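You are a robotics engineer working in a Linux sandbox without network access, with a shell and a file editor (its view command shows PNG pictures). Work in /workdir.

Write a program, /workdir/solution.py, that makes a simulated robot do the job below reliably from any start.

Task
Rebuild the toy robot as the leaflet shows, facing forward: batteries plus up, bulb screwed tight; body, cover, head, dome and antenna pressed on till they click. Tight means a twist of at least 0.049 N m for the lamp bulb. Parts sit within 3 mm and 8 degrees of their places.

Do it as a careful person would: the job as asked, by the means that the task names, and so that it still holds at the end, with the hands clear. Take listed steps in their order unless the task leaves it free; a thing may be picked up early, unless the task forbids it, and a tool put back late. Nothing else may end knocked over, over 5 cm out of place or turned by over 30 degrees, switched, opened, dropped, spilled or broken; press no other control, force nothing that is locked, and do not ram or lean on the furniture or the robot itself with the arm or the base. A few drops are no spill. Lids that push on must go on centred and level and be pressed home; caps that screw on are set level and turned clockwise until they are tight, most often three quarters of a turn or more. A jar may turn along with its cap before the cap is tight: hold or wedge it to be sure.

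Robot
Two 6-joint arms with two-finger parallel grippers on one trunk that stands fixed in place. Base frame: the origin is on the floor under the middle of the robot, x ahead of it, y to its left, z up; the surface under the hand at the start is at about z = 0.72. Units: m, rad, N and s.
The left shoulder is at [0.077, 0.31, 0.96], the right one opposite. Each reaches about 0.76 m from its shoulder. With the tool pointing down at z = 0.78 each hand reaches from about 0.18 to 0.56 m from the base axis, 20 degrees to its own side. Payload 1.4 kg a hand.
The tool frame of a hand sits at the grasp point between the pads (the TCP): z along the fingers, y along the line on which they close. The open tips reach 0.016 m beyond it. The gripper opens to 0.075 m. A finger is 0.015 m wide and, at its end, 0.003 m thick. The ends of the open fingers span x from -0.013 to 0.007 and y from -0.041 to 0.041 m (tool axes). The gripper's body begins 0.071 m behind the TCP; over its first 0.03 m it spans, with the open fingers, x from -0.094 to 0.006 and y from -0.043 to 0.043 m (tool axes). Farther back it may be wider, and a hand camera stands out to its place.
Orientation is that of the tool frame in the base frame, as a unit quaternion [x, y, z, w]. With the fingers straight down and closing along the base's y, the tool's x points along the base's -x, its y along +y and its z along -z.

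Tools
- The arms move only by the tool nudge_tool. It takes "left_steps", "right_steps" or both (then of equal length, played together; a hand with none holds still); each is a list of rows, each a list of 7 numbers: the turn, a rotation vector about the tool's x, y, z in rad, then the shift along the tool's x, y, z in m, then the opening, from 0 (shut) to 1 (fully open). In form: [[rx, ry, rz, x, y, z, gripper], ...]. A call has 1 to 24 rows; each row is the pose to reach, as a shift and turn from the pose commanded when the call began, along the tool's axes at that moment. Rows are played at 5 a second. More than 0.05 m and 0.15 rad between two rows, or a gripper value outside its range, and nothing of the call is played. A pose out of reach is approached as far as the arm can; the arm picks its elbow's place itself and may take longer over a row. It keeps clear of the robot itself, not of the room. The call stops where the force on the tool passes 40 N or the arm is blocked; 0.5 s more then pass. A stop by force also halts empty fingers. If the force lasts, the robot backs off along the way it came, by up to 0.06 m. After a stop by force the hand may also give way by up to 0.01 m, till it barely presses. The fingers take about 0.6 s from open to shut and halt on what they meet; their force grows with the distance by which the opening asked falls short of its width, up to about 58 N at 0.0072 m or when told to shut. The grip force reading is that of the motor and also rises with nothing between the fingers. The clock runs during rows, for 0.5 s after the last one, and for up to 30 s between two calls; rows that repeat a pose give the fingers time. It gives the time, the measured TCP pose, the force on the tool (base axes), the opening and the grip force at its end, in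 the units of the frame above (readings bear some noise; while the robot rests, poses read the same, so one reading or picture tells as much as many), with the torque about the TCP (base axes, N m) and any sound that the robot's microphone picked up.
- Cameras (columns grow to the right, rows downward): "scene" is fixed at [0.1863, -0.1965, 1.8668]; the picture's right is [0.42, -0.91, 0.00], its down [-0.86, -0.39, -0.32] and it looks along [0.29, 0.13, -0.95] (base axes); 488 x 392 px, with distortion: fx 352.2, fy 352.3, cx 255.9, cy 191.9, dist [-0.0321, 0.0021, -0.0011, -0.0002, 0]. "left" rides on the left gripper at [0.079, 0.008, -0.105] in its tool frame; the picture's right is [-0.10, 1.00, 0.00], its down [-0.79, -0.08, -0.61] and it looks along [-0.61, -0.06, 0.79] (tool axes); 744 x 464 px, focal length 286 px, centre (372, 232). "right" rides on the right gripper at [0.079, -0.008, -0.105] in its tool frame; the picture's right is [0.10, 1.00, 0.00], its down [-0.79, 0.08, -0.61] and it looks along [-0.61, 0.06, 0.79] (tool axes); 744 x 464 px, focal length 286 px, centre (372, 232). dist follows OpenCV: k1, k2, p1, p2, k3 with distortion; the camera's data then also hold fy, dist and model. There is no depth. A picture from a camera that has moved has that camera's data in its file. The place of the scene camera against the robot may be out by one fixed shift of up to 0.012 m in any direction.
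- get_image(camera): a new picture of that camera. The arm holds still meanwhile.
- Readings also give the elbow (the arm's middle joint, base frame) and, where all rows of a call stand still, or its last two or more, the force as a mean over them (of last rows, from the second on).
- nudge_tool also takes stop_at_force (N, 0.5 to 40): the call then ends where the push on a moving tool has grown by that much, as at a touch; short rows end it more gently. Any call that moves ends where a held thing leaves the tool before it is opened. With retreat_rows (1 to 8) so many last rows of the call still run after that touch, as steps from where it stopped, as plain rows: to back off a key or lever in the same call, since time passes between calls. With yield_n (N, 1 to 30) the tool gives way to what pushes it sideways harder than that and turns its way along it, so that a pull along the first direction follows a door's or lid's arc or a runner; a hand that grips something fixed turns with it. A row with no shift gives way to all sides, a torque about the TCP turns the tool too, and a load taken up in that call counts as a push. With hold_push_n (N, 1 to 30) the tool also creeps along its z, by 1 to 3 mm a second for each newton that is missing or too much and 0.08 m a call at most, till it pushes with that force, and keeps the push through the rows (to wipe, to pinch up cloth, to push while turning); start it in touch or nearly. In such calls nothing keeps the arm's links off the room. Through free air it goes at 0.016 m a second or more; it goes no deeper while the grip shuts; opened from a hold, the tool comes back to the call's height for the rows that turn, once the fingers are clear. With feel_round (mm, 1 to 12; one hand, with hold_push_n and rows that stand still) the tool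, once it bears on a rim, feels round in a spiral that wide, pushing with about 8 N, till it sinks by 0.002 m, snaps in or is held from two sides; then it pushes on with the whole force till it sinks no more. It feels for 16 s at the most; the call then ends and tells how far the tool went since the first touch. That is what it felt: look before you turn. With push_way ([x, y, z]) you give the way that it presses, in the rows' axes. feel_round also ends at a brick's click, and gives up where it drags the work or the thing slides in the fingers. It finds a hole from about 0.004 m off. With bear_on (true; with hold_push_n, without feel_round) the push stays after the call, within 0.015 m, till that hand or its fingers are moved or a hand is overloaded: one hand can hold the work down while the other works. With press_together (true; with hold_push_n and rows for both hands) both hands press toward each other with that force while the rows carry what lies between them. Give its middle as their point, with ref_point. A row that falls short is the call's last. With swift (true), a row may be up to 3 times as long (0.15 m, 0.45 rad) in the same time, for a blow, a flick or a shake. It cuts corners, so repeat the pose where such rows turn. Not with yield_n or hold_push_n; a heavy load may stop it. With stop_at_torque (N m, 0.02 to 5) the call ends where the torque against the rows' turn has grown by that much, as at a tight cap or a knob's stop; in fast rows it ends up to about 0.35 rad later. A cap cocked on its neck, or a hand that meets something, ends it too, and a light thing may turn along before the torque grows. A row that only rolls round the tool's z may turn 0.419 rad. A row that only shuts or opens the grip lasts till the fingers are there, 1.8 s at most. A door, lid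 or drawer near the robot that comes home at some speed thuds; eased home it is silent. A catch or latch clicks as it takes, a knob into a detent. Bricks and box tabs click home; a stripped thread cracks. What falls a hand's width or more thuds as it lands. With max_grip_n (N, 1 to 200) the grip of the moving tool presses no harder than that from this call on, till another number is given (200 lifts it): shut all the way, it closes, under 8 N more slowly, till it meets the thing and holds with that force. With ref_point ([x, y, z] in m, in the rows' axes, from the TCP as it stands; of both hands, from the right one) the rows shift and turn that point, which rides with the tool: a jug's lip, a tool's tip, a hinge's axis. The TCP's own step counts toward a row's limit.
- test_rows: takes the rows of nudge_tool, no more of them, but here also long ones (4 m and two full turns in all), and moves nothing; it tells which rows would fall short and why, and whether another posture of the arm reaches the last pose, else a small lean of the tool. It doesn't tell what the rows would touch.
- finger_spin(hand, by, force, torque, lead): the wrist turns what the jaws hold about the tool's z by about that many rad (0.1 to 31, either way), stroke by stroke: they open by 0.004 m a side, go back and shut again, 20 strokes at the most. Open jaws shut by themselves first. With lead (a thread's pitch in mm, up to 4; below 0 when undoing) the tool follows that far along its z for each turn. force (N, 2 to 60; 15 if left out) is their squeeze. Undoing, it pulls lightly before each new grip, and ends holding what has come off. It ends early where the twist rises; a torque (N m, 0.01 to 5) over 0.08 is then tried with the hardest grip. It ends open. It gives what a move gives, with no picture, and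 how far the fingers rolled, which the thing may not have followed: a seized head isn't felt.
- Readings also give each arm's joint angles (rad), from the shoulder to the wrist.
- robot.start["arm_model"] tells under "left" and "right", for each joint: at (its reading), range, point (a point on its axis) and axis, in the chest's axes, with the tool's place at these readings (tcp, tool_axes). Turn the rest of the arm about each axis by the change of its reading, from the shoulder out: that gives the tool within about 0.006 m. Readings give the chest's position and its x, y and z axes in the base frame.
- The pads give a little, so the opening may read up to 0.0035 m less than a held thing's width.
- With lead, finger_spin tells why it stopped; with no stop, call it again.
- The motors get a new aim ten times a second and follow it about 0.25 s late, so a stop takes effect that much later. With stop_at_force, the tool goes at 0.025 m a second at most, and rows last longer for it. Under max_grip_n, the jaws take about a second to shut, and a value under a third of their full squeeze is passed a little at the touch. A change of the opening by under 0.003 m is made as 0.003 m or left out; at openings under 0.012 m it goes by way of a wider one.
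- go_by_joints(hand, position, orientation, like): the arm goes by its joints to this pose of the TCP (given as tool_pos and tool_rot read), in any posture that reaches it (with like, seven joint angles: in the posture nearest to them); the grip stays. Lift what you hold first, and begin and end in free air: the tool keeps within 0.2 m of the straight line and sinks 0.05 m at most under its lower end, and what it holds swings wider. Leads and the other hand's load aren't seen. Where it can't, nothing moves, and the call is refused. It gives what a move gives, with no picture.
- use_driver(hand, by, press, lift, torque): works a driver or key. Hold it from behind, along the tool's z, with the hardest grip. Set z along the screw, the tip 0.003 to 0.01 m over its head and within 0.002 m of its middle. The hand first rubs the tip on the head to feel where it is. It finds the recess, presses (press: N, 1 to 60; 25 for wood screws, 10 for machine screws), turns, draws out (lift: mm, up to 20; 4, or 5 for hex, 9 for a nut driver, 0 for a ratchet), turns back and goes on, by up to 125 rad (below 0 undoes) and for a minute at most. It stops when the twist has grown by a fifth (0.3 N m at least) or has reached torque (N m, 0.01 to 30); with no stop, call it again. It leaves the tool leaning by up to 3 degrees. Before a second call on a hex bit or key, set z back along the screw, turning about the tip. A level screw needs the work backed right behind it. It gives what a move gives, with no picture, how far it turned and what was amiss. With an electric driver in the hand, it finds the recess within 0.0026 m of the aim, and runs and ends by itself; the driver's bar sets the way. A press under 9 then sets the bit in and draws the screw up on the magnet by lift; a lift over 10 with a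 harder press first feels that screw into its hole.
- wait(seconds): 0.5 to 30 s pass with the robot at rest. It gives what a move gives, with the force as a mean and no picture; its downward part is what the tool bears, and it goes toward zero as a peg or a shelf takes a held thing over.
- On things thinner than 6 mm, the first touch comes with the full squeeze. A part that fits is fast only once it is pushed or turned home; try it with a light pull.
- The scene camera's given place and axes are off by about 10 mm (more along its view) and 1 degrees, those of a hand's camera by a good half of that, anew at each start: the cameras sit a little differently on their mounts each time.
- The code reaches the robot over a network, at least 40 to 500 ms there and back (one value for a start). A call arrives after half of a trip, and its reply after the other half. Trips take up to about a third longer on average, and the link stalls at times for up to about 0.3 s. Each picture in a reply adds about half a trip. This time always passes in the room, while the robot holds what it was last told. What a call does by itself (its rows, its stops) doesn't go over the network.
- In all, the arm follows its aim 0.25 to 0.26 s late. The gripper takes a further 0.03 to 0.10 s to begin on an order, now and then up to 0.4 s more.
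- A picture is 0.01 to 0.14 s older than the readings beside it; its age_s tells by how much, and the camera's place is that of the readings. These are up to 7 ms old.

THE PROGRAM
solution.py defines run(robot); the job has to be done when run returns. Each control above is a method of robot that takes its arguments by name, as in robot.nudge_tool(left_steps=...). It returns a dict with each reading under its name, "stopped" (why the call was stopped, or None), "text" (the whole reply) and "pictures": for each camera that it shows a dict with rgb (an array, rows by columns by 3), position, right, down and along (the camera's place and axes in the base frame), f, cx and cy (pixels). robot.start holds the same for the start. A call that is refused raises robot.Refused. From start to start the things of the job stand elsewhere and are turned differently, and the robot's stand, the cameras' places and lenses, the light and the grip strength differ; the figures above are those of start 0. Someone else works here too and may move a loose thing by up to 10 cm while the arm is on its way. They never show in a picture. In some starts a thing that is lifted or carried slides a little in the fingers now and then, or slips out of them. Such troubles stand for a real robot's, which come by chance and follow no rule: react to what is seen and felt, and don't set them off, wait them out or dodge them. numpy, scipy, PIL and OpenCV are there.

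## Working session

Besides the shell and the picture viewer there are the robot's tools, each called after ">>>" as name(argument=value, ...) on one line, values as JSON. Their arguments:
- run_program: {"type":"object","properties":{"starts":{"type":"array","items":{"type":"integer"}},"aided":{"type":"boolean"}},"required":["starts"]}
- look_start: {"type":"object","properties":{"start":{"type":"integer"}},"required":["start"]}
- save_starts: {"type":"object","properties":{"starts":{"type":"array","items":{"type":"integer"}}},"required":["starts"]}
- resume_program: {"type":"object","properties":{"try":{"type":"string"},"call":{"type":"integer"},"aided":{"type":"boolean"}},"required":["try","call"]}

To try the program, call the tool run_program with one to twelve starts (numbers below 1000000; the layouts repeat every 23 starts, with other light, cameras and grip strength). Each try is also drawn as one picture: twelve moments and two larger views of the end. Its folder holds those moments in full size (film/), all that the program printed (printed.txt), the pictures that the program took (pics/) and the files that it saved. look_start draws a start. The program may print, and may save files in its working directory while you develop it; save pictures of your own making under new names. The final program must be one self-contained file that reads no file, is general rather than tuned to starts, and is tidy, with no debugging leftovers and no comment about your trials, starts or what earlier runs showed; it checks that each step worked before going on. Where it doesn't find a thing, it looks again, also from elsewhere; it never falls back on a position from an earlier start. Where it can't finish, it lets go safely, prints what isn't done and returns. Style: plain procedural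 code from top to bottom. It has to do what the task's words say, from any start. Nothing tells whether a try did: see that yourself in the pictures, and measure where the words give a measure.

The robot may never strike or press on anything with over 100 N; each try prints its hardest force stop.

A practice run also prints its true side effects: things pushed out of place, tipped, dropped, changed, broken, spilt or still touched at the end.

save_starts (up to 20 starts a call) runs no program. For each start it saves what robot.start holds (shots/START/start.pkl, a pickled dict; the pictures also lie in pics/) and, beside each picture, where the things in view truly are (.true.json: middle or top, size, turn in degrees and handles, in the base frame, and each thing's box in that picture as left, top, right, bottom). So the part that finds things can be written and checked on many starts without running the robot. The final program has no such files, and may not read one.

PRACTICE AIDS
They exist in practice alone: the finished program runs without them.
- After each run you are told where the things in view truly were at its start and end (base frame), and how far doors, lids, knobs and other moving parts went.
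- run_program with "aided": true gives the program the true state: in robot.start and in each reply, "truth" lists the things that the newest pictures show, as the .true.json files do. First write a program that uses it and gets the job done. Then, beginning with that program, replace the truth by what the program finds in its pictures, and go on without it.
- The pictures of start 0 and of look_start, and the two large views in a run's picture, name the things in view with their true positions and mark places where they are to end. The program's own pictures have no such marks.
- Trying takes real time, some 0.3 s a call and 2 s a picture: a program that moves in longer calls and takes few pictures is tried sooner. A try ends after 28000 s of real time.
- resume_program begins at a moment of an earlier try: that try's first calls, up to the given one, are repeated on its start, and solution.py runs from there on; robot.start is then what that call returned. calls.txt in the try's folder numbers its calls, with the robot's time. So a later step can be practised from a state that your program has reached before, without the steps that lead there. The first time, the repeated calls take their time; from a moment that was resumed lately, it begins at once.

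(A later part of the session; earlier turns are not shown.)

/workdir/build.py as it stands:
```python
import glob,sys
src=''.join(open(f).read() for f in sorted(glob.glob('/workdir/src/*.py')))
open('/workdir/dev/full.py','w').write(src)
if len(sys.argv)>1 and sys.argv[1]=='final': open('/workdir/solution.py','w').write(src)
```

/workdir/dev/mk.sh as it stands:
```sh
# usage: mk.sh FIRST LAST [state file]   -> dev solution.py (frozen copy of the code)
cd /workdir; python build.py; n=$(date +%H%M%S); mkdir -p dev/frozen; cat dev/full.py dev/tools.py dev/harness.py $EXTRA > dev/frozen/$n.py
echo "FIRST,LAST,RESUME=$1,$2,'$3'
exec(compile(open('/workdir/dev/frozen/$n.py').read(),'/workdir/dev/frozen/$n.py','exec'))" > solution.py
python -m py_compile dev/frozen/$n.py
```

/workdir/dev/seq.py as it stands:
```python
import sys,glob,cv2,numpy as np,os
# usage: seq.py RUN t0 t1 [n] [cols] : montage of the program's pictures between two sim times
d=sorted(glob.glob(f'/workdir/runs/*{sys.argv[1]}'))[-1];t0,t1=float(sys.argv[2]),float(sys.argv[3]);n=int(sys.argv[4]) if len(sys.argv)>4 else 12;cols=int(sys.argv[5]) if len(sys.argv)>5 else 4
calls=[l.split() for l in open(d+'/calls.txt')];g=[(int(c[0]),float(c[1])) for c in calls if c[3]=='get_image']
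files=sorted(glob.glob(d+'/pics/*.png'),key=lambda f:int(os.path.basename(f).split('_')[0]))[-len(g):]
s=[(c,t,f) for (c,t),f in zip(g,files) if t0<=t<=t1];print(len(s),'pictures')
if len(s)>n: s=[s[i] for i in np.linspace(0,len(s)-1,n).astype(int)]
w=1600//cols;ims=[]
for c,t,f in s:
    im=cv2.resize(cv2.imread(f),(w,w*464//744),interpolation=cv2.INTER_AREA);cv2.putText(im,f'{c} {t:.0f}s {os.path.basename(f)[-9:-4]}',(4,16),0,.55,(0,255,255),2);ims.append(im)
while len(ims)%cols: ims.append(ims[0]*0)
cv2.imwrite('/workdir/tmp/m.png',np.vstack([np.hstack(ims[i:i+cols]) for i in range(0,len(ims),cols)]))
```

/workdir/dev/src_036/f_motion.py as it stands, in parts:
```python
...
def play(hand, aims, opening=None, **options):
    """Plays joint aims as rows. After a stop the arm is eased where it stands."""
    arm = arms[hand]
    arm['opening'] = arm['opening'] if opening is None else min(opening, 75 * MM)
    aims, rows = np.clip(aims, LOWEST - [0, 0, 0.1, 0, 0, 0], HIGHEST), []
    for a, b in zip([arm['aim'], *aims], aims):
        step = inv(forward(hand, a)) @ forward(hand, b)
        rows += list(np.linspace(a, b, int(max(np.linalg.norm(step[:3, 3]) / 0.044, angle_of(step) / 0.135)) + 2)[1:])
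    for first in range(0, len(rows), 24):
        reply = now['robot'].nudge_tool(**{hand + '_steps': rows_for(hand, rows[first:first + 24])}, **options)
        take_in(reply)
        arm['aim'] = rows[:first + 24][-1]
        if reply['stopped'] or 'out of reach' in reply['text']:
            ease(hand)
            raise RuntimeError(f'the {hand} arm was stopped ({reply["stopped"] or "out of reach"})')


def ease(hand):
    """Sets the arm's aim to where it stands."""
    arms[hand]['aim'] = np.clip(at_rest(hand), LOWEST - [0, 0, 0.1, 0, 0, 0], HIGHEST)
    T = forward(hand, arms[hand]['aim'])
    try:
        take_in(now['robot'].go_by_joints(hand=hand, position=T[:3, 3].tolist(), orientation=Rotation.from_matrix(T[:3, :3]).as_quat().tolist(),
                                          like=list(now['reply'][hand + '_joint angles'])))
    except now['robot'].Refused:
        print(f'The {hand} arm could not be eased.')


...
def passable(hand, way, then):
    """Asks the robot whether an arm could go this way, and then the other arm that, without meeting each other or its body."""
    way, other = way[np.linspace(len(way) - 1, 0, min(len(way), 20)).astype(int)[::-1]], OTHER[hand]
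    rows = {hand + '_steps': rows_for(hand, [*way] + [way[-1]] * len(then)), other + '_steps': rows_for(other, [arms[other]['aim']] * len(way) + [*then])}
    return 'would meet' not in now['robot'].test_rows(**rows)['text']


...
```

>>> run_program(starts=[460,463,464,468,470,471,472,473,474,475,477,480])

```text
start 460: the program ran to its end; ended at 1829 s after 929 calls; force stops 0; side effects: none; picture: runs/036_start460/film.png
truly, at the start (base frame, m): track base middle [0.627, -0.037, 0.767], turned -81.0 degrees; robot leg middle [0.532, 0.169, 0.761], turned -13.0 degrees; robot leg middle [0.51, 0.219, 0.761], turned 64.0 degrees; battery middle [0.491, 0.327, 0.744], turned -100.0 degrees; battery middle [0.572, 0.328, 0.744], turned -39.0 degrees; dial panel middle [0.49, 0.138, 0.754], turned -90.0 degrees; robot arm middle [0.62, -0.165, 0.779], turned -90.0 degrees; robot arm middle [0.62, -0.27, 0.779], turned -90.0 degrees; robot body middle [0.671, 0.119, 0.758], turned 119.0 degrees; shoulder cover middle [0.552, -0.2, 0.751], turned -90.0 degrees; robot head middle [0.55, -0.3, 0.757], turned 0.0 degrees; lamp bulb middle [0.486, -0.34, 0.727], turned -1.0 degrees; lamp dome middle [0.487, -0.18, 0.755], turned -90.0 degrees; antenna middle [0.502, -0.397, 0.726], turned -25.0 degrees; foam block middle [0.555, -0.23, 0.762], turned -90.0 degrees; foam block middle [0.555, 0.19, 0.728], turned -90.0 degrees
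truly, at the end (base frame, m): track base middle [0.324, -0.036, 0.767], turned -89.0 degrees; robot leg middle [0.324, -0.016, 0.775], turned 91.0 degrees; robot leg middle [0.324, -0.056, 0.775], turned -90.0 degrees; dial panel middle [0.304, -0.036, 0.853], turned -89.0 degrees; robot arm middle [0.324, 0.026, 0.864], turned 91.0 degrees; robot arm middle [0.326, -0.097, 0.864], turned -89.0 degrees; robot body middle [0.324, -0.036, 0.838], turned -89.0 degrees; shoulder cover middle [0.324, -0.036, 0.885], turned -89.0 degrees; robot head middle [0.324, -0.036, 0.912], turned -91.0 degrees; lamp dome middle [0.324, -0.036, 0.95], turned -178.0 degrees; antenna middle [0.324, -0.036, 0.985], turned -79.0 degrees; foam block middle [0.555, -0.23, 0.762], turned -90.0 degrees; blue t-shirt middle [0.563, -0.621, 0.752], its own corners (two of the hem, then the upper outer ends) [[0.484, -0.625, 0.721], [0.556, -0.617, 0.721], [0.612, -0.719, 0.721], [0.508, -0.544, 0.721]], the middle of its top edge [0.647, -0.643, 0.725], 21% lying open; foam block middle [0.555, 0.19, 0.728], turned -90.0 degrees; red price sign middle [0.29, -0.75, 0.737], turned -90.0 degrees; green size sign middle [0.37, -0.75, 0.737], turned -90.0 degrees
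The toy robot is built.

start 463: the program ran to its end; ended at 1947 s after 968 calls; force stops 0; side effects: none; picture: runs/036_start463/film.png
truly, at the start (base frame, m): track base middle [0.625, -0.073, 0.767], turned 100.0 degrees; robot leg middle [0.598, 0.309, 0.745], turned 58.0 degrees; robot leg middle [0.49, 0.214, 0.761], turned 83.0 degrees; battery middle [0.527, 0.232, 0.744], turned -172.0 degrees; battery middle [0.487, 0.142, 0.748], turned -91.0 degrees; dial panel middle [0.486, 0.07, 0.754], turned -91.0 degrees; robot arm middle [0.62, -0.215, 0.779], turned -90.0 degrees; robot arm middle [0.62, -0.32, 0.779], turned -90.0 degrees; robot body middle [0.625, 0.062, 0.762], turned 173.0 degrees; shoulder cover middle [0.553, -0.25, 0.751], turned -90.0 degrees; robot head middle [0.578, -0.417, 0.741], turned -132.0 degrees; lamp bulb middle [0.466, -0.406, 0.727], turned 38.0 degrees; lamp dome middle [0.381, -0.178, 0.739], turned -8.0 degrees; antenna middle [0.46, -0.442, 0.726], turned -139.0 degrees; foam block middle [0.555, -0.28, 0.762], turned -90.0 degrees
truly, at the end (base frame, m): track base middle [0.321, -0.037, 0.767], turned -89.0 degrees; robot leg middle [0.321, -0.017, 0.775], turned 90.0 degrees; robot leg middle [0.321, -0.057, 0.775], turned 91.0 degrees; dial panel middle [0.3, -0.037, 0.853], turned -88.0 degrees; robot arm middle [0.319, 0.025, 0.864], turned 92.0 degrees; robot arm middle [0.324, -0.098, 0.864], turned -88.0 degrees; robot body middle [0.321, -0.037, 0.838], turned -88.0 degrees; shoulder cover middle [0.321, -0.037, 0.885], turned -88.0 degrees; robot head middle [0.321, -0.037, 0.912], turned -92.0 degrees; lamp dome middle [0.321, -0.037, 0.95], turned 152.0 degrees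; antenna middle [0.321, -0.037, 0.985], turned -158.0 degrees; foam block middle [0.556, -0.279, 0.762], turned -90.0 degrees; blue t-shirt middle [0.563, -0.67, 0.752], its own corners (two of the hem, then the upper outer ends) [[0.484, -0.675, 0.721], [0.556, -0.667, 0.721], [0.613, -0.769, 0.721], [0.509, -0.594, 0.721]], the middle of its top edge [0.647, -0.693, 0.725], 21% lying open
Trouble: the fingers did not get round the base.
The toy robot is built.

start 464: the program ran to its end; ended at 1703 s after 907 calls; force stops 0; side effects: none; picture: runs/036_start464/film.png
truly, at the start (base frame, m): track base middle [0.639, -0.194, 0.767], turned 95.0 degrees; robot leg middle [0.648, 0.198, 0.745], turned -58.0 degrees; robot leg middle [0.486, 0.096, 0.761], turned -121.0 degrees; battery middle [0.543, 0.172, 0.744], turned 136.0 degrees; battery middle [0.493, 0.149, 0.744], turned 45.0 degrees; dial panel middle [0.472, -0.019, 0.754], turned -94.0 degrees; robot arm middle [0.62, -0.315, 0.779], turned -90.0 degrees; robot arm middle [0.62, -0.42, 0.779], turned -90.0 degrees; robot body middle [0.624, -0.022, 0.762], turned 70.0 degrees; shoulder cover middle [0.552, -0.35, 0.751], turned -90.0 degrees; robot head middle [0.537, -0.532, 0.741], turned -92.0 degrees; lamp bulb middle [0.484, -0.528, 0.727], turned 120.0 degrees; lamp dome middle [0.487, -0.33, 0.755], turned -90.0 degrees; antenna middle [0.447, -0.405, 0.726], turned 77.0 degrees; foam block middle [0.555, -0.38, 0.762], turned -90.0 degrees
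truly, at the end (base frame, m): track base middle [0.324, -0.047, 0.767], turned -91.0 degrees; robot leg middle [0.324, -0.027, 0.775], turned -90.0 degrees; robot leg middle [0.324, -0.067, 0.775], turned 90.0 degrees; dial panel middle [0.303, -0.046, 0.853], turned -90.0 degrees; robot arm middle [0.324, 0.014, 0.864], turned 90.0 degrees; robot arm middle [0.324, -0.109, 0.864], turned -90.0 degrees; robot body middle [0.323, -0.047, 0.838], turned -90.0 degrees; shoulder cover middle [0.323, -0.047, 0.885], turned -90.0 degrees; robot head middle [0.324, -0.047, 0.912], turned -92.0 degrees; lamp dome middle [0.324, -0.047, 0.95], turned 106.0 degrees; antenna middle [0.324, -0.047, 0.985], turned -80.0 degrees; foam block middle [0.555, -0.381, 0.762], turned -90.0 degrees
Trouble: the right arm has no clear way.
The toy robot is built.

start 468: the program ran to its end; ended at 2489 s after 1174 calls; force stops 0; side effects: none; picture: runs/036_start468/film.png
truly, at the start (base frame, m): track base middle [0.487, -0.072, 0.767], turned 46.0 degrees; robot leg middle [0.575, 0.307, 0.745], turned 40.0 degrees; robot leg middle [0.456, 0.269, 0.745], turned 109.0 degrees; battery middle [0.455, 0.212, 0.748], turned -93.0 degrees; battery middle [0.452, 0.162, 0.748], turned -93.0 degrees; dial panel middle [0.449, 0.09, 0.754], turned -93.0 degrees; robot arm middle [0.57, -0.215, 0.779], turned -90.0 degrees; robot arm middle [0.57, -0.32, 0.779], turned -90.0 degrees; robot body middle [0.601, 0.093, 0.762], turned -95.0 degrees; shoulder cover middle [0.502, -0.25, 0.751], turned -90.0 degrees; robot head middle [0.496, -0.425, 0.741], turned 122.0 degrees; lamp bulb middle [0.613, -0.291, 0.727], turned 131.0 degrees; lamp dome middle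 [0.328, -0.213, 0.739], turned -51.0 degrees; antenna middle [0.401, -0.287, 0.726], turned 81.0 degrees; foam block middle [0.505, -0.28, 0.762], turned -90.0 degrees
truly, at the end (base frame, m): track base middle [0.32, -0.034, 0.767], turned -88.0 degrees; robot leg middle [0.32, -0.014, 0.775], turned 92.0 degrees; robot leg middle [0.321, -0.054, 0.775], turned -88.0 degrees; robot arm middle [0.319, 0.027, 0.864], turned 92.0 degrees; robot arm middle [0.322, -0.095, 0.864], turned -88.0 degrees; robot body middle [0.32, -0.034, 0.838], turned -88.0 degrees; shoulder cover middle [0.32, -0.034, 0.885], turned -88.0 degrees; robot head middle [0.32, -0.034, 0.912], turned -90.0 degrees; lamp dome middle [0.32, -0.034, 0.95], turned -101.0 degrees; antenna middle [0.32, -0.034, 0.985], turned -95.0 degrees; foam block middle [0.493, -0.282, 0.762], turned -92.0 degrees; blue t-shirt middle [0.513, -0.671, 0.752], its own corners (two of the hem, then the upper outer ends) [[0.434, -0.675, 0.721], [0.506, -0.667, 0.721], [0.562, -0.769, 0.721], [0.458, -0.594, 0.721]], the middle of its top edge [0.597, -0.693, 0.725], 21% lying open; foam block middle [0.516, 0.139, 0.728], turned -93.0 degrees
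Trouble: the leg sits another way in the jaws.
Trouble: the left arm was stopped (stopped in row 4 (left hand): the arm was blocked (hand on something outside); the commanded pose is now the measured one).
Trouble: the body has moved.
Trouble: the right arm was stopped (stopped in row 9 (right hand): the held thing left the tool; the commanded pose is now the measured one).
The toy robot is built.

start 470: the program ran to its end; ended at 1712 s after 900 calls; force stops 0; side effects: none; picture: runs/036_start470/film.png
truly, at the start (base frame, m): track base middle [0.517, -0.091, 0.767], turned -99.0 degrees; robot leg middle [0.643, 0.233, 0.761], turned -170.0 degrees; robot leg middle [0.554, 0.159, 0.761], turned -107.0 degrees; battery middle [0.484, 0.265, 0.744], turned 72.0 degrees; battery middle [0.528, 0.248, 0.744], turned -49.0 degrees; dial panel middle [0.49, 0.088, 0.754], turned -90.0 degrees; robot arm middle [0.62, -0.215, 0.779], turned -90.0 degrees; robot arm middle [0.62, -0.32, 0.779], turned -90.0 degrees; robot body middle [0.601, 0.049, 0.762], turned 139.0 degrees; shoulder cover middle [0.552, -0.25, 0.751], turned -90.0 degrees; robot head middle [0.57, -0.419, 0.741], turned 135.0 degrees; lamp dome middle [0.388, -0.21, 0.739], turned 42.0 degrees; antenna middle [0.456, -0.433, 0.726], turned 87.0 degrees; red price sign middle [0.29, -0.8, 0.737], turned -90.0 degrees; foam block middle [0.555, 0.14, 0.728], turned -90.0 degrees; green size sign middle [0.37, -0.8, 0.737], turned -90.0 degrees
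truly, at the end (base frame, m): track base middle [0.338, -0.042, 0.767], turned -91.0 degrees; robot leg middle [0.338, -0.023, 0.775], turned -91.0 degrees; robot leg middle [0.337, -0.062, 0.775], turned -91.0 degrees; dial panel middle [0.317, -0.042, 0.853], turned -91.0 degrees; robot arm middle [0.337, -0.104, 0.864], turned -91.0 degrees; robot arm middle [0.338, 0.019, 0.864], turned 89.0 degrees; robot body middle [0.337, -0.042, 0.838], turned -91.0 degrees; shoulder cover middle [0.337, -0.042, 0.885], turned -91.0 degrees; robot head middle [0.338, -0.042, 0.912], turned -95.0 degrees; lamp dome middle [0.338, -0.042, 0.95], turned 104.0 degrees; antenna middle [0.338, -0.042, 0.985], turned -163.0 degrees; foam block middle [0.555, -0.28, 0.762], turned -90.0 degrees; foam block middle [0.555, 0.14, 0.728], turned -90.0 degrees; blue t-shirt middle [0.563, -0.671, 0.752], its own corners (two of the hem, then the upper outer ends) [[0.484, -0.675, 0.721], [0.556, -0.667, 0.721], [0.612, -0.769, 0.721], [0.508, -0.594, 0.721]], the middle of its top edge [0.647, -0.693, 0.725], 21% lying open
The toy robot is built.

start 471: the program ran to its end; ended at 1619 s after 861 calls; force stops 0; side effects: none; picture: runs/036_start471/film.png
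truly, at the start (base frame, m): track base middle [0.595, -0.021, 0.767], turned -62.0 degrees; robot leg middle [0.474, 0.344, 0.745], turned 90.0 degrees; robot leg middle [0.537, 0.253, 0.761], turned -84.0 degrees; battery middle [0.571, 0.325, 0.744], turned -140.0 degrees; battery middle [0.481, 0.197, 0.748], turned -84.0 degrees; dial panel middle [0.488, 0.125, 0.754], turned -84.0 degrees; robot arm middle [0.62, -0.165, 0.779], turned -90.0 degrees; robot arm middle [0.62, -0.27, 0.779], turned -90.0 degrees; robot body middle [0.608, 0.125, 0.762], turned 100.0 degrees; shoulder cover middle [0.552, -0.2, 0.751], turned -90.0 degrees; robot head middle [0.535, -0.329, 0.757], turned 87.0 degrees; lamp bulb middle [0.45, -0.246, 0.727], turned -69.0 degrees; lamp dome middle [0.469, -0.175, 0.755], turned 161.0 degrees; antenna middle [0.466, -0.374, 0.726], turned 19.0 degrees; foam block middle [0.555, -0.23, 0.762], turned -90.0 degrees; foam block middle [0.547, 0.184, 0.728], turned -84.0 degrees
truly, at the end (base frame, m): track base middle [0.326, -0.042, 0.767], turned -89.0 degrees; robot leg middle [0.326, -0.063, 0.775], turned -89.0 degrees; robot leg middle [0.326, -0.023, 0.775], turned 90.0 degrees; dial panel middle [0.305, -0.043, 0.853], turned -89.0 degrees; robot arm middle [0.325, 0.019, 0.864], turned 91.0 degrees; robot arm middle [0.328, -0.104, 0.864], turned -89.0 degrees; robot body middle [0.326, -0.042, 0.838], turned -89.0 degrees; shoulder cover middle [0.326, -0.042, 0.885], turned -89.0 degrees; robot head middle [0.326, -0.042, 0.912], turned -91.0 degrees; lamp bulb middle [0.326, -0.042, 0.937], turned -103.0 degrees; lamp dome middle [0.326, -0.042, 0.95], turned 143.0 degrees; antenna middle [0.326, -0.042, 0.985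], turned -93.0 degrees; foam block middle [0.578, -0.231, 0.762], turned -92.0 degrees; foam block middle [0.548, 0.184, 0.728], turned -84.0 degrees; blue t-shirt middle [0.563, -0.621, 0.752], its own corners (two of the hem, then the upper outer ends) [[0.484, -0.625, 0.721], [0.556, -0.617, 0.721], [0.612, -0.719, 0.721], [0.508, -0.544, 0.721]], the middle of its top edge [0.647, -0.643, 0.725], 21% lying open; red price sign middle [0.29, -0.75, 0.737], turned -90.0 degrees
The toy robot is built.

start 472: the program ran to its end; ended at 1627 s after 895 calls; force stops 0; side effects: none; picture: runs/036_start472/film.png
truly, at the start (base frame, m): track base middle [0.535, -0.017, 0.767], turned -26.0 degrees; robot leg middle [0.419, 0.222, 0.733], turned -112.0 degrees; robot leg middle [0.502, 0.184, 0.761], turned -3.0 degrees; battery middle [0.512, 0.315, 0.744], turned -54.0 degrees; battery middle [0.542, 0.295, 0.744], turned -98.0 degrees; dial panel middle [0.62, 0.115, 0.754], turned -3.0 degrees; robot arm middle [0.62, -0.165, 0.779], turned -90.0 degrees; robot arm middle [0.62, -0.27, 0.779], turned -90.0 degrees; robot body middle [0.625, 0.292, 0.758], turned -5.0 degrees; shoulder cover middle [0.552, -0.2, 0.751], turned -90.0 degrees; robot head middle [0.557, -0.376, 0.741], turned 112.0 degrees; lamp bulb middle [0.452, -0.244, 0.727], turned 159.0 degrees; lamp dome middle [0.479, -0.146, 0.755], turned -88.0 degrees; antenna middle [0.479, -0.424, 0.726], turned 35.0 degrees; foam block middle [0.555, -0.23, 0.762], turned -90.0 degrees; foam block middle [0.572, 0.183, 0.728], turned -3.0 degrees
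truly, at the end (base frame, m): track base middle [0.314, -0.042, 0.767], turned -92.0 degrees; robot leg middle [0.312, -0.062, 0.775], turned -92.0 degrees; robot leg middle [0.314, -0.023, 0.775], turned 88.0 degrees; robot arm middle [0.311, -0.104, 0.864], turned -93.0 degrees; robot arm middle [0.316, 0.019, 0.864], turned 87.0 degrees; robot body middle [0.313, -0.042, 0.838], turned -93.0 degrees; shoulder cover middle [0.313, -0.042, 0.885], turned -93.0 degrees; blue t-shirt middle [0.563, -0.621, 0.752], its own corners (two of the hem, then the upper outer ends) [[0.484, -0.625, 0.721], [0.556, -0.617, 0.721], [0.612, -0.719, 0.721], [0.508, -0.544, 0.721]], the middle of its top edge [0.647, -0.643, 0.725], 21% lying open; red price sign middle [0.29, -0.75, 0.737], turned -90.0 degrees; green size sign middle [0.37, -0.75, 0.737], turned -90.0 degrees; foam block middle [0.588, -0.232, 0.762], turned -94.0 degrees; foam block middle [0.572, 0.182, 0.728], turned -3.0 degrees
The toy robot is built.

start 473: the program ran to its end; ended at 1904 s after 1015 calls; force stops 0; side effects: none; picture: runs/036_start473/film.png
truly, at the start (base frame, m): track base middle [0.591, -0.092, 0.767], turned -87.0 degrees; robot leg middle [0.643, 0.166, 0.761], turned -88.0 degrees; robot leg middle [0.495, 0.298, 0.733], turned -65.0 degrees; battery middle [0.49, 0.21, 0.748], turned -90.0 degrees; battery middle [0.49, 0.16, 0.748], turned -90.0 degrees; dial panel middle [0.49, 0.088, 0.754], turned -90.0 degrees; robot arm middle [0.62, -0.215, 0.779], turned -90.0 degrees; robot arm middle [0.62, -0.32, 0.779], turned -90.0 degrees; robot body middle [0.574, 0.063, 0.762], turned 122.0 degrees; shoulder cover middle [0.552, -0.25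, 0.751], turned -90.0 degrees; robot head middle [0.524, -0.369, 0.757], turned -103.0 degrees; lamp bulb middle [0.471, -0.404, 0.727], turned -63.0 degrees; lamp dome middle [0.393, -0.241, 0.739], turned 146.0 degrees; antenna middle [0.406, -0.279, 0.726], turned -68.0 degrees; red price sign middle [0.29, -0.8, 0.737], turned -90.0 degrees; green size sign middle [0.37, -0.8, 0.737], turned -90.0 degrees
truly, at the end (base frame, m): track base middle [0.313, -0.05, 0.767], turned -92.0 degrees; robot leg middle [0.313, -0.03, 0.775], turned -92.0 degrees; robot leg middle [0.312, -0.07, 0.775], turned 88.0 degrees; robot arm middle [0.311, -0.111, 0.864], turned -92.0 degrees; robot arm middle [0.315, 0.012, 0.864], turned 88.0 degrees; robot body middle [0.312, -0.05, 0.838], turned -92.0 degrees; shoulder cover middle [0.312, -0.05, 0.885], turned -92.0 degrees; robot head middle [0.313, -0.05, 0.912], turned -95.0 degrees; lamp dome middle [0.313, -0.05, 0.95], turned 10.0 degrees; antenna middle [0.313, -0.05, 0.985], turned -55.0 degrees; foam block middle [0.555, -0.28, 0.762], turned -90.0 degrees; blue t-shirt middle [0.563, -0.671, 0.752], its own corners (two of the hem, then the upper outer ends) [[0.484, -0.675, 0.721], [0.556, -0.667, 0.721], [0.612, -0.769, 0.721], [0.508, -0.594, 0.721]], the middle of its top edge [0.647, -0.693, 0.725], 21% lying open; foam block middle [0.555, 0.14, 0.728], turned -90.0 degrees
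Trouble: the fingers did not get round the leg.
Trouble: the panel has moved.
Trouble: the panel sits another way in the jaws.
Trouble: the fingers did not get round the bulb.
The toy robot is built.

start 474: the program ran to its end; ended at 1792 s after 894 calls; force stops 0; side effects: none; picture: runs/036_start474/film.png
truly, at the start (base frame, m): track base middle [0.537, -0.028, 0.767], turned 161.0 degrees; robot leg middle [0.583, 0.294, 0.761], turned 0.0 degrees; robot leg middle [0.497, 0.203, 0.761], turned 12.0 degrees; battery middle [0.445, 0.328, 0.744], turned 134.0 degrees; battery middle [0.449, 0.199, 0.748], turned -83.0 degrees; dial panel middle [0.458, 0.128, 0.754], turned -83.0 degrees; robot arm middle [0.57, -0.165, 0.779], turned -90.0 degrees; robot arm middle [0.57, -0.27, 0.779], turned -90.0 degrees; robot body middle [0.553, 0.108, 0.762], turned 93.0 degrees; shoulder cover middle [0.502, -0.2, 0.751], turned -90.0 degrees; robot head middle [0.515, -0.361, 0.741], turned 162.0 degrees; lamp bulb middle [0.416, -0.338, 0.727], turned -149.0 degrees; lamp dome middle [0.414, -0.189, 0.755], turned -103.0 degrees; antenna middle [0.42, -0.414, 0.726], turned -114.0 degrees; foam block middle [0.505, -0.23, 0.762], turned -90.0 degrees; foam block middle [0.516, 0.187, 0.728], turned -83.0 degrees
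truly, at the end (base frame, m): track base middle [0.331, -0.04, 0.767], turned -91.0 degrees; robot leg middle [0.332, -0.02, 0.775], turned 89.0 degrees; robot leg middle [0.331, -0.061, 0.775], turned 89.0 degrees; dial panel middle [0.311, -0.04, 0.853], turned -90.0 degrees; robot arm middle [0.332, -0.102, 0.864], turned -90.0 degrees; robot arm middle [0.331, 0.021, 0.864], turned 90.0 degrees; robot body middle [0.331, -0.04, 0.838], turned -90.0 degrees; shoulder cover middle [0.331, -0.04, 0.885], turned -90.0 degrees; robot head middle [0.331, -0.04, 0.912], turned -92.0 degrees; lamp dome middle [0.331, -0.04, 0.95], turned 57.0 degrees; antenna middle [0.331, -0.04, 0.985], turned -75.0 degrees; foam block middle [0.505, -0.23, 0.762], turned -90.0 degrees; blue t-shirt middle [0.513, -0.621, 0.752], its own corners (two of the hem, then the upper outer ends) [[0.434, -0.625, 0.721], [0.506, -0.617, 0.721], [0.562, -0.719, 0.721], [0.458, -0.544, 0.721]], the middle of its top edge [0.597, -0.643, 0.725], 21% lying open; foam block middle [0.516, 0.187, 0.728], turned -83.0 degrees; green size sign middle [0.32, -0.75, 0.737], turned -90.0 degrees; red price sign middle [0.24, -0.75, 0.737], turned -90.0 degrees
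Trouble: the fingers did not get round the base.
The toy robot is built.

start 475: the program ran to its end; ended at 549 s after 252 calls; force stops 0; side effects: toy body on the floor; picture: runs/036_start475/film.png
truly, at the start (base frame, m): track base middle [0.546, -0.179, 0.767], turned 141.0 degrees; robot leg middle [0.486, 0.196, 0.745], turned 65.0 degrees; robot leg middle [0.534, 0.054, 0.761], turned 57.0 degrees; battery middle [0.49, 0.11, 0.748], turned -90.0 degrees; battery middle [0.547, 0.149, 0.744], turned -157.0 degrees; dial panel middle [0.49, -0.012, 0.754], turned -90.0 degrees; robot arm middle [0.62, -0.315, 0.779], turned -90.0 degrees; robot arm middle [0.62, -0.42, 0.779], turned -90.0 degrees; robot body middle [0.603, -0.024, 0.762], turned -33.0 degrees; shoulder cover middle [0.553, -0.35, 0.751], turned -90.0 degrees; robot head middle [0.571, -0.525, 0.741], turned -134.0 degrees; lamp bulb middle [0.449, -0.368, 0.727], turned 170.0 degrees; lamp dome middle [0.379, -0.297, 0.739], turned 30.0 degrees; antenna middle [0.467, -0.564, 0.726], turned 20.0 degrees; foam block middle [0.555, -0.38, 0.762], turned -90.0 degrees
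truly, at the end (base frame, m): track base middle [0.313, -0.049, 0.767], turned -136.0 degrees; robot leg middle [0.299, -0.063, 0.775], turned -136.0 degrees; robot leg middle [0.327, -0.035, 0.775], turned 44.0 degrees; battery middle [0.49, 0.11, 0.748], turned -90.0 degrees; battery middle [0.547, 0.149, 0.744], turned -157.0 degrees; dial panel middle [0.49, -0.012, 0.754], turned -90.0 degrees; robot arm middle [0.62, -0.315, 0.779], turned -90.0 degrees; robot arm middle [0.62, -0.42, 0.779], turned -90.0 degrees; robot body middle [-0.326, 1.053, 0.026], turned 76.0 degrees; shoulder cover middle [0.553, -0.35, 0.751], turned -90.0 degrees; robot head middle [0.571, -0.525, 0.741], turned -134.0 degrees; lamp bulb middle [0.449, -0.368, 0.727], turned 170.0 degrees; lamp dome middle [0.379, -0.297, 0.739], turned 30.0 degrees; antenna middle [0.467, -0.564, 0.726], turned 20.0 degrees; foam block middle [0.555, -0.38, 0.762], turned -90.0 degrees
Trouble: the left arm fell short.
Trouble: the left arm fell short.
Trouble: the left arm fell short.
Trouble: the left arm fell short.
Trouble: the left arm fell short.
Trouble: the left arm fell short.
Trouble: the left arm fell short.
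Trouble: the left arm fell short.
Trouble: the left arm fell short.
Trouble: the left arm fell short.
Trouble: the left arm fell short.
Trouble: the left arm fell short.
Not done: body, battery, battery, panel, cover, arm, arm, head, bulb, dome, antenna.

start 477: the program ran to its end; ended at 2259 s after 1006 calls; force stops 0; side effects: none; picture: runs/036_start477/film.png
truly, at the start (base frame, m): track base middle [0.645, -0.076, 0.767], turned 163.0 degrees; robot leg middle [0.698, 0.159, 0.733], turned -170.0 degrees; robot leg middle [0.545, 0.146, 0.761], turned 15.0 degrees; battery middle [0.52, 0.25, 0.744], turned 154.0 degrees; battery middle [0.482, 0.149, 0.748], turned -95.0 degrees; dial panel middle [0.475, 0.078, 0.754], turned -95.0 degrees; robot arm middle [0.614, -0.219, 0.779], turned -92.0 degrees; robot arm middle [0.611, -0.324, 0.779], turned -92.0 degrees; robot body middle [0.625, 0.073, 0.762], turned 9.0 degrees; shoulder cover middle [0.546, -0.251, 0.751], turned -92.0 degrees; robot head middle [0.54, -0.351, 0.757], turned -2.0 degrees; lamp bulb middle [0.482, -0.446, 0.727], turned -28.0 degrees; lamp dome middle [0.459, -0.196, 0.755], turned 161.0 degrees; antenna middle [0.454, -0.407, 0.726], turned -5.0 degrees; red price sign middle [0.29, -0.8, 0.737], turned -90.0 degrees; green size sign middle [0.37, -0.8, 0.737], turned -90.0 degrees
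truly, at the end (base frame, m): 
The toy robot is built.

start 480: the program ran to its end; ended at 1742 s after 918 calls; force stops 0; side effects: none; picture: runs/036_start480/film.png
truly, at the start (base frame, m): track base middle [0.609, -0.073, 0.767], turned -64.0 degrees; robot leg middle [0.577, 0.284, 0.745], turned -87.0 degrees; robot leg middle [0.472, 0.29, 0.733], turned 18.0 degrees; battery middle [0.49, 0.21, 0.748], turned -90.0 degrees; battery middle [0.49, 0.16, 0.748], turned -90.0 degrees; dial panel middle [0.49, 0.088, 0.754], turned -90.0 degrees; robot arm middle [0.62, -0.215, 0.779], turned -90.0 degrees; robot arm middle [0.62, -0.32, 0.779], turned -90.0 degrees; robot body middle [0.667, 0.084, 0.759], turned -68.0 degrees; shoulder cover middle [0.552, -0.25, 0.751], turned -90.0 degrees; robot head middle [0.52, -0.414, 0.741], turned -85.0 degrees; lamp bulb middle [0.487, -0.305, 0.742], turned -90.0 degrees; lamp dome middle [0.47, -0.074, 0.74], turned -130.0 degrees; red price sign middle [0.29, -0.8, 0.737], turned -90.0 degrees; green size sign middle [0.37, -0.8, 0.737], turned -90.0 degrees; blue t-shirt middle [0.563, -0.671, 0.752], its own corners (two of the hem, then the upper outer ends) [[0.484, -0.675, 0.721], [0.556, -0.667, 0.721], [0.612, -0.769, 0.721], [0.508, -0.594, 0.721]], the middle of its top edge [0.647, -0.693, 0.725], 21% lying open
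truly, at the end (base frame, m): track base middle [0.327, -0.039, 0.767], turned -91.0 degrees; robot leg middle [0.327, -0.02, 0.775], turned 89.0 degrees; robot leg middle [0.326, -0.06, 0.775], turned -91.0 degrees; robot arm middle [0.326, -0.101, 0.864], turned -90.0 degrees; robot arm middle [0.327, 0.022, 0.864], turned 90.0 degrees; robot body middle [0.326, -0.039, 0.838], turned -91.0 degrees; shoulder cover middle [0.326, -0.039, 0.885], turned -90.0 degrees; robot head middle [0.327, -0.039, 0.912], turned -92.0 degrees; lamp dome middle [0.327, -0.039, 0.95], turned -46.0 degrees; antenna middle [0.327, -0.039, 0.985], turned -98.0 degrees; foam block middle [0.555, -0.28, 0.762], turned -90.0 degrees; foam block middle [0.555, 0.14, 0.728], turned -90.0 degrees; blue t-shirt middle [0.563, -0.671, 0.752], its own corners (two of the hem, then the upper outer ends) [[0.484, -0.675, 0.721], [0.556, -0.667, 0.721], [0.612, -0.769, 0.721], [0.508, -0.594, 0.721]], the middle of its top edge [0.647, -0.693, 0.725], 21% lying open
Trouble: the body has moved.
The toy robot is built.
```

```bash
cd /workdir; export OMP_NUM_THREADS=1 OPENBLAS_NUM_THREADS=1; awk '$1>160{printf "%s:%s:%s  ", $1,$2,$4}' runs/036_start475/calls.txt | sed 's/nudge_tool/n/g; s/test_rows/t/g; s/get_image/I/g; s/go_by_joints/J/g' | fold -w 220; echo; python dev/seq.py 036_start475 280 560 20 5; cp tmp/m.png tmp/m2.png; sed -n 1,68p src/f_motion.py; sed -n 93,123p src/f_motion.py
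```

```text
161:282.8:n  162:283.0:I  163:283.3:I  164:288.6:n  165:289.9:n  166:291.0:n  167:293.9:n  168:294.1:I  169:294.4:I  170:295.3:t  171:300.2:n  172:300.5:t  173:306.0:n  174:309.7:n  175:309.9:I  176:315.0:t  177:320.5:n 
 178:323.6:n  179:324.6:n  180:324.9:t  181:329.6:n  182:329.7:I  183:331.9:n  184:334.2:n  185:336.5:n  186:336.7:I  187:339.3:n  188:341.6:n  189:343.9:n  190:348.2:n  191:350.5:n  192:352.1:n  193:355.0:n  194:355.2:I
  195:361.9:t  196:368.0:n  197:369.9:n  198:370.8:J  199:376.8:t  200:382.3:n  201:385.8:n  202:386.7:J  203:392.5:t  204:398.1:n  205:401.1:n  206:402.1:J  207:407.9:t  208:413.4:n  209:416.4:n  210:417.4:J  211:423.1:
t  212:425.8:n  213:426.7:J  214:432.4:t  215:435.7:n  216:436.6:J  217:442.5:t  218:445.4:n  219:446.3:J  220:452.0:t  221:455.5:n  222:456.4:J  223:462.0:t  224:467.5:n  225:469.4:n  226:470.4:J  227:476.3:t  228:479.4
:n  229:480.3:J  230:486.0:t  231:491.3:n  232:492.3:J  233:498.3:t  234:503.8:n  235:505.3:n  236:506.2:J  237:512.7:t  238:518.2:n  239:519.3:n  240:520.2:J  241:520.4:t  242:525.9:n  243:527.4:n  244:535.6:n  245:537.
6:n  246:538.9:n  247:540.0:n  248:543.9:n  249:544.1:t  250:546.8:n  251:547.0:t  252:548.5:n  
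8 pictures


# ---------------------------------------------------------------- Moving soft arms

STIFFNESS = np.array([80, 80, 80, 10, 10, 10.0])                # N m / rad
FRICTION = np.array([5.5, 7, 4.5, 9, 9.5, 9]) * 1e-3            # how far an unloaded joint trails its aim as it slides
JUMP = np.array([1.2, 3, 3, 1.8, 1.8, 2]) * 1e-3                # how far off a short slide may end
CREEPING = np.array([0.055, 0.01, 0.025, 0.05, 0.035, 0.05])    # the share of a smaller lead that a joint makes up in a second
WEIGHTS = dict(base=5, body=1.4, cover=0.6, head=0.6, leg=0.45, battery=0.23, arm=0.25)  # N
SLIDES = np.array(list(itertools.product((False, True), repeat=6)))
ROW_TIME = 0.2


def leads(hand, q):
    """How far the aim must lead each joint to bear the weights, and how much farther to make it slide."""
    load = [(WEIGHTS.get(kind_of(name), 0.1), 6, apply(frames[name]['pose'], shape(name)['middle'])) for name in riding(hand)]
    own, load = own_weight(q), own_weight(q, load)
    return arms[hand]['bias'] - (0.04 * own + load) / STIFFNESS, FRICTION + np.abs(own + load) * [0, 0.14, 0.14, 0.07, 0.07, 0] / STIFFNESS


def at_rest(hand):
    """The aim that leaves the joints unstrained where they stand."""
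    return arms[hand]['q'] + leads(hand, arms[hand]['q'])[0]


def rows_for(hand, aims):
    steps = inv(forward(hand, arms[hand]['aim'])) @ forward(hand, np.array(aims))
    return [untwist(step).tolist() + [float(np.clip(arms[hand]['opening'] / (75 * MM), 0, 1))] for step in steps]


def play(hand, aims, opening=None, **options):
    """Plays joint aims as rows. After a stop the arm is eased where it stands."""
    arm = arms[hand]
    arm['opening'] = arm['opening'] if opening is None else min(opening, 75 * MM)
    aims, rows = np.clip(aims, LOWEST - [0, 0, 0.1, 0, 0, 0], HIGHEST), []
    for a, b in zip([arm['aim'], *aims], aims):
        step = inv(forward(hand, a)) @ forward(hand, b)
        rows += list(np.linspace(a, b, int(max(np.linalg.norm(step[:3, 3]) / 0.044, angle_of(step) / 0.135)) + 2)[1:])
    for first in range(0, len(rows), 24):
        reply = now['robot'].nudge_tool(**{hand + '_steps': rows_for(hand, rows[first:first + 24])}, **options)
        take_in(reply)
        arm['aim'] = rows[:first + 24][-1]
        if reply['stopped'] or 'out of reach' in reply['text']:
            ease(hand)
            raise RuntimeError(f'the {hand} arm was stopped ({reply["stopped"] or "out of reach"})')


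def ease(hand):
    """Sets the arm's aim to where it stands."""
    arms[hand]['aim'] = np.clip(at_rest(hand), LOWEST - [0, 0, 0.1, 0, 0, 0], HIGHEST)
    T = forward(hand, arms[hand]['aim'])
    try:
        take_in(now['robot'].go_by_joints(hand=hand, position=T[:3, 3].tolist(), orientation=Rotation.from_matrix(T[:3, :3]).as_quat().tolist(),
                                          like=list(now['reply'][hand + '_joint angles'])))
    except now['robot'].Refused:
        print(f'The {hand} arm could not be eased.')


def follow(hand, way, opening=None, **options):
    """Leads the joints along a way by as much as they trail, and leaves them unstrained at its end."""
    arm, (bearing, friction) = arms[hand], leads(hand, way)
    steps, sense = np.diff([arm['q'], *way], axis=0), [np.zeros(6)]
    for step in steps:
        sense.append(np.clip(sense[-1] + step / 0.003, -1, 1))
    aims = way + bearing + friction * sense[1:]
    play(hand, [*aims, aims[-1], aims[-1], way[-1] + bearing[-1]], opening, **options)
    return np.abs(steps[-5:].sum(0)) > 0.02


def go(hand, goal, opening=None, beside=None):
    """Takes the arm to these joint angles by a clear way, slowly where that is narrow.

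    The other arm makes room if it must, unless it is to stay and to go on through the joint angles given as beside.
    """
    arm, other = arms[hand], OTHER[hand]
    if opening is not None and abs(opening - arm['opening']) > 2 * MM and not riding(hand):
        set_jaws(hand, opening)
    found = find_way(hand, goal, 0.018) or find_way(hand, goal, 0.011)
    if found is None or not passable(hand, found[0], beside or []):
        if beside is None and travel_of(arms[other]['q'], home(other)) > 0.03:
            go(other, home(other), beside=[])
            return go(hand, goal, beside=[])
        raise RuntimeError(f'the {hand} arm has no clear way')
    way = np.vstack([arm['q'], found[0]])
    pace = np.minimum(np.clip(1.4 * found[1], 0.01, 0.04), 0.007 + 0.7 * travel_of(way[1:], goal))
    rows = np.r_[0, np.cumsum(travel_of(way[1:], way[:-1]) / pace)]
    times = np.linspace(0, rows[-1], int(rows[-1]) + 2)[1:]
    slid = follow(hand, np.array([np.interp(times, rows, joint) for joint in way.T]).T)
    if np.abs(arm['q'] - goal).max() > 0.06:
        ease(hand)
        raise RuntimeError(f'the {hand} arm fell short')
    arm.update(bias=arm['bias'] + 0.08 * slid * np.clip(goal - arm['q'], -0.008, 0.008), drag=np.zeros((2, 6)),
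               trail=[*arm['trail'][-8:], *way[::len(way) // 8 + 1]])


def home(hand):
    return backward(hand, shift([0.29, 0.4 * SIDE[hand], 0.97]) @ DOWN)
```

View /workdir/runs/036_start475/film.png

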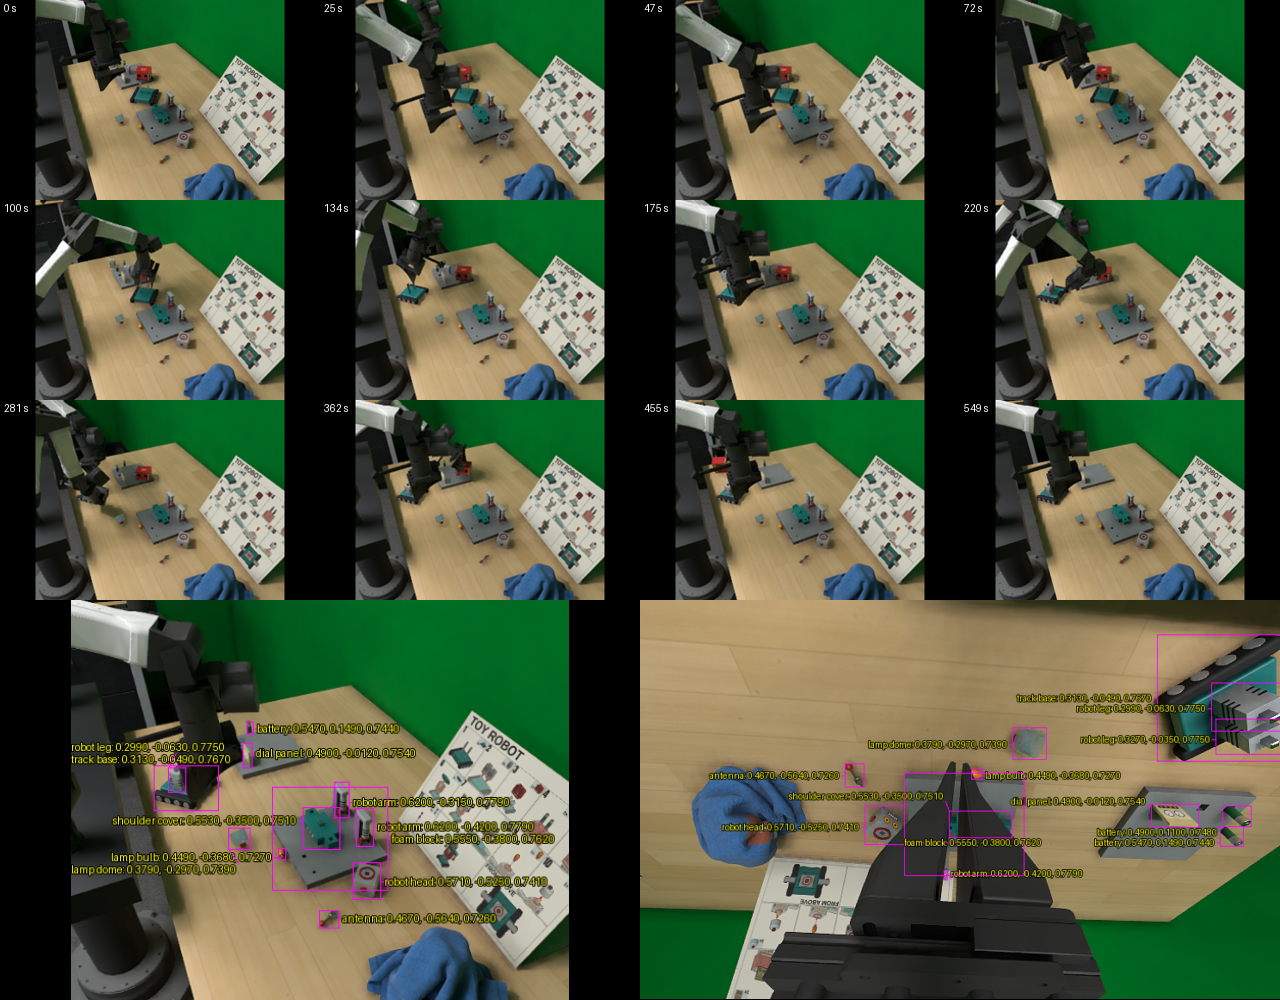

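View /workdir/tmp/m2.png

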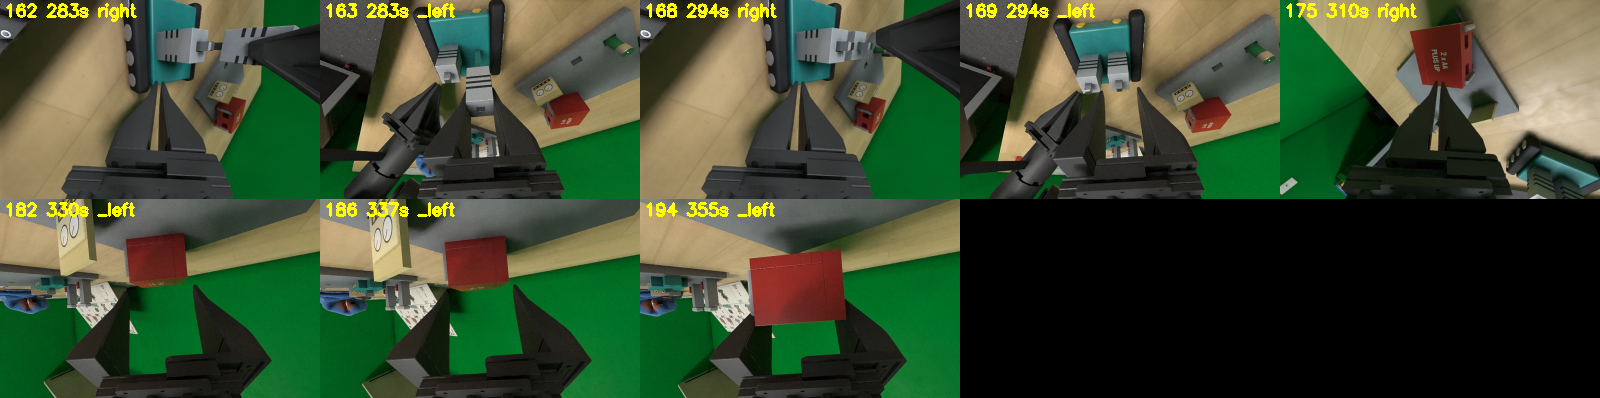

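```bash
cd /workdir; bash dev/mk.sh 0 3
```

```text
(no output)
```

>>> run_program(starts=[475], aided=true)

```text
start 475: the program ran to its end; ended at 501 s after 267 calls; force stops 0; side effects: none; picture: runs/037_start475/film.png
truly, at the start (base frame, m): track base middle [0.546, -0.179, 0.767], turned 141.0 degrees; robot leg middle [0.486, 0.196, 0.745], turned 65.0 degrees; robot leg middle [0.534, 0.054, 0.761], turned 57.0 degrees; battery middle [0.49, 0.11, 0.748], turned -90.0 degrees; battery middle [0.547, 0.149, 0.744], turned -157.0 degrees; dial panel middle [0.49, -0.012, 0.754], turned -90.0 degrees; robot arm middle [0.62, -0.315, 0.779], turned -90.0 degrees; robot arm middle [0.62, -0.42, 0.779], turned -90.0 degrees; robot body middle [0.603, -0.024, 0.762], turned -33.0 degrees; shoulder cover middle [0.553, -0.35, 0.751], turned -90.0 degrees; robot head middle [0.571, -0.525, 0.741], turned -134.0 degrees; lamp bulb middle [0.449, -0.368, 0.727], turned 170.0 degrees; lamp dome middle [0.379, -0.297, 0.739], turned 30.0 degrees; antenna middle [0.467, -0.564, 0.726], turned 20.0 degrees; foam block middle [0.555, -0.38, 0.762], turned -90.0 degrees
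truly, at the end (base frame, m): track base middle [0.316, -0.046, 0.767], turned -136.0 degrees; robot leg middle [0.302, -0.061, 0.775], turned -136.0 degrees; robot leg middle [0.33, -0.033, 0.775], turned 44.0 degrees; battery middle [0.49, 0.11, 0.748], turned -90.0 degrees; battery middle [0.547, 0.149, 0.744], turned -157.0 degrees; dial panel middle [0.49, -0.012, 0.754], turned -90.0 degrees; robot arm middle [0.62, -0.315, 0.779], turned -90.0 degrees; robot arm middle [0.62, -0.42, 0.779], turned -90.0 degrees; robot body middle [0.316, -0.046, 0.838], turned -135.0 degrees; shoulder cover middle [0.553, -0.35, 0.751], turned -90.0 degrees; robot head middle [0.571, -0.525, 0.741], turned -134.0 degrees; lamp bulb middle [0.449, -0.368, 0.727], turned 170.0 degrees; lamp dome middle [0.379, -0.297, 0.739], turned 30.0 degrees; antenna middle [0.467, -0.564, 0.726], turned 20.0 degrees; foam block middle [0.555, 0.04, 0.728], turned -90.0 degrees; foam block middle [0.555, -0.38, 0.762], turned -90.0 degrees
bas27 leg47 leg40 bod99 cpu45 mem204
```

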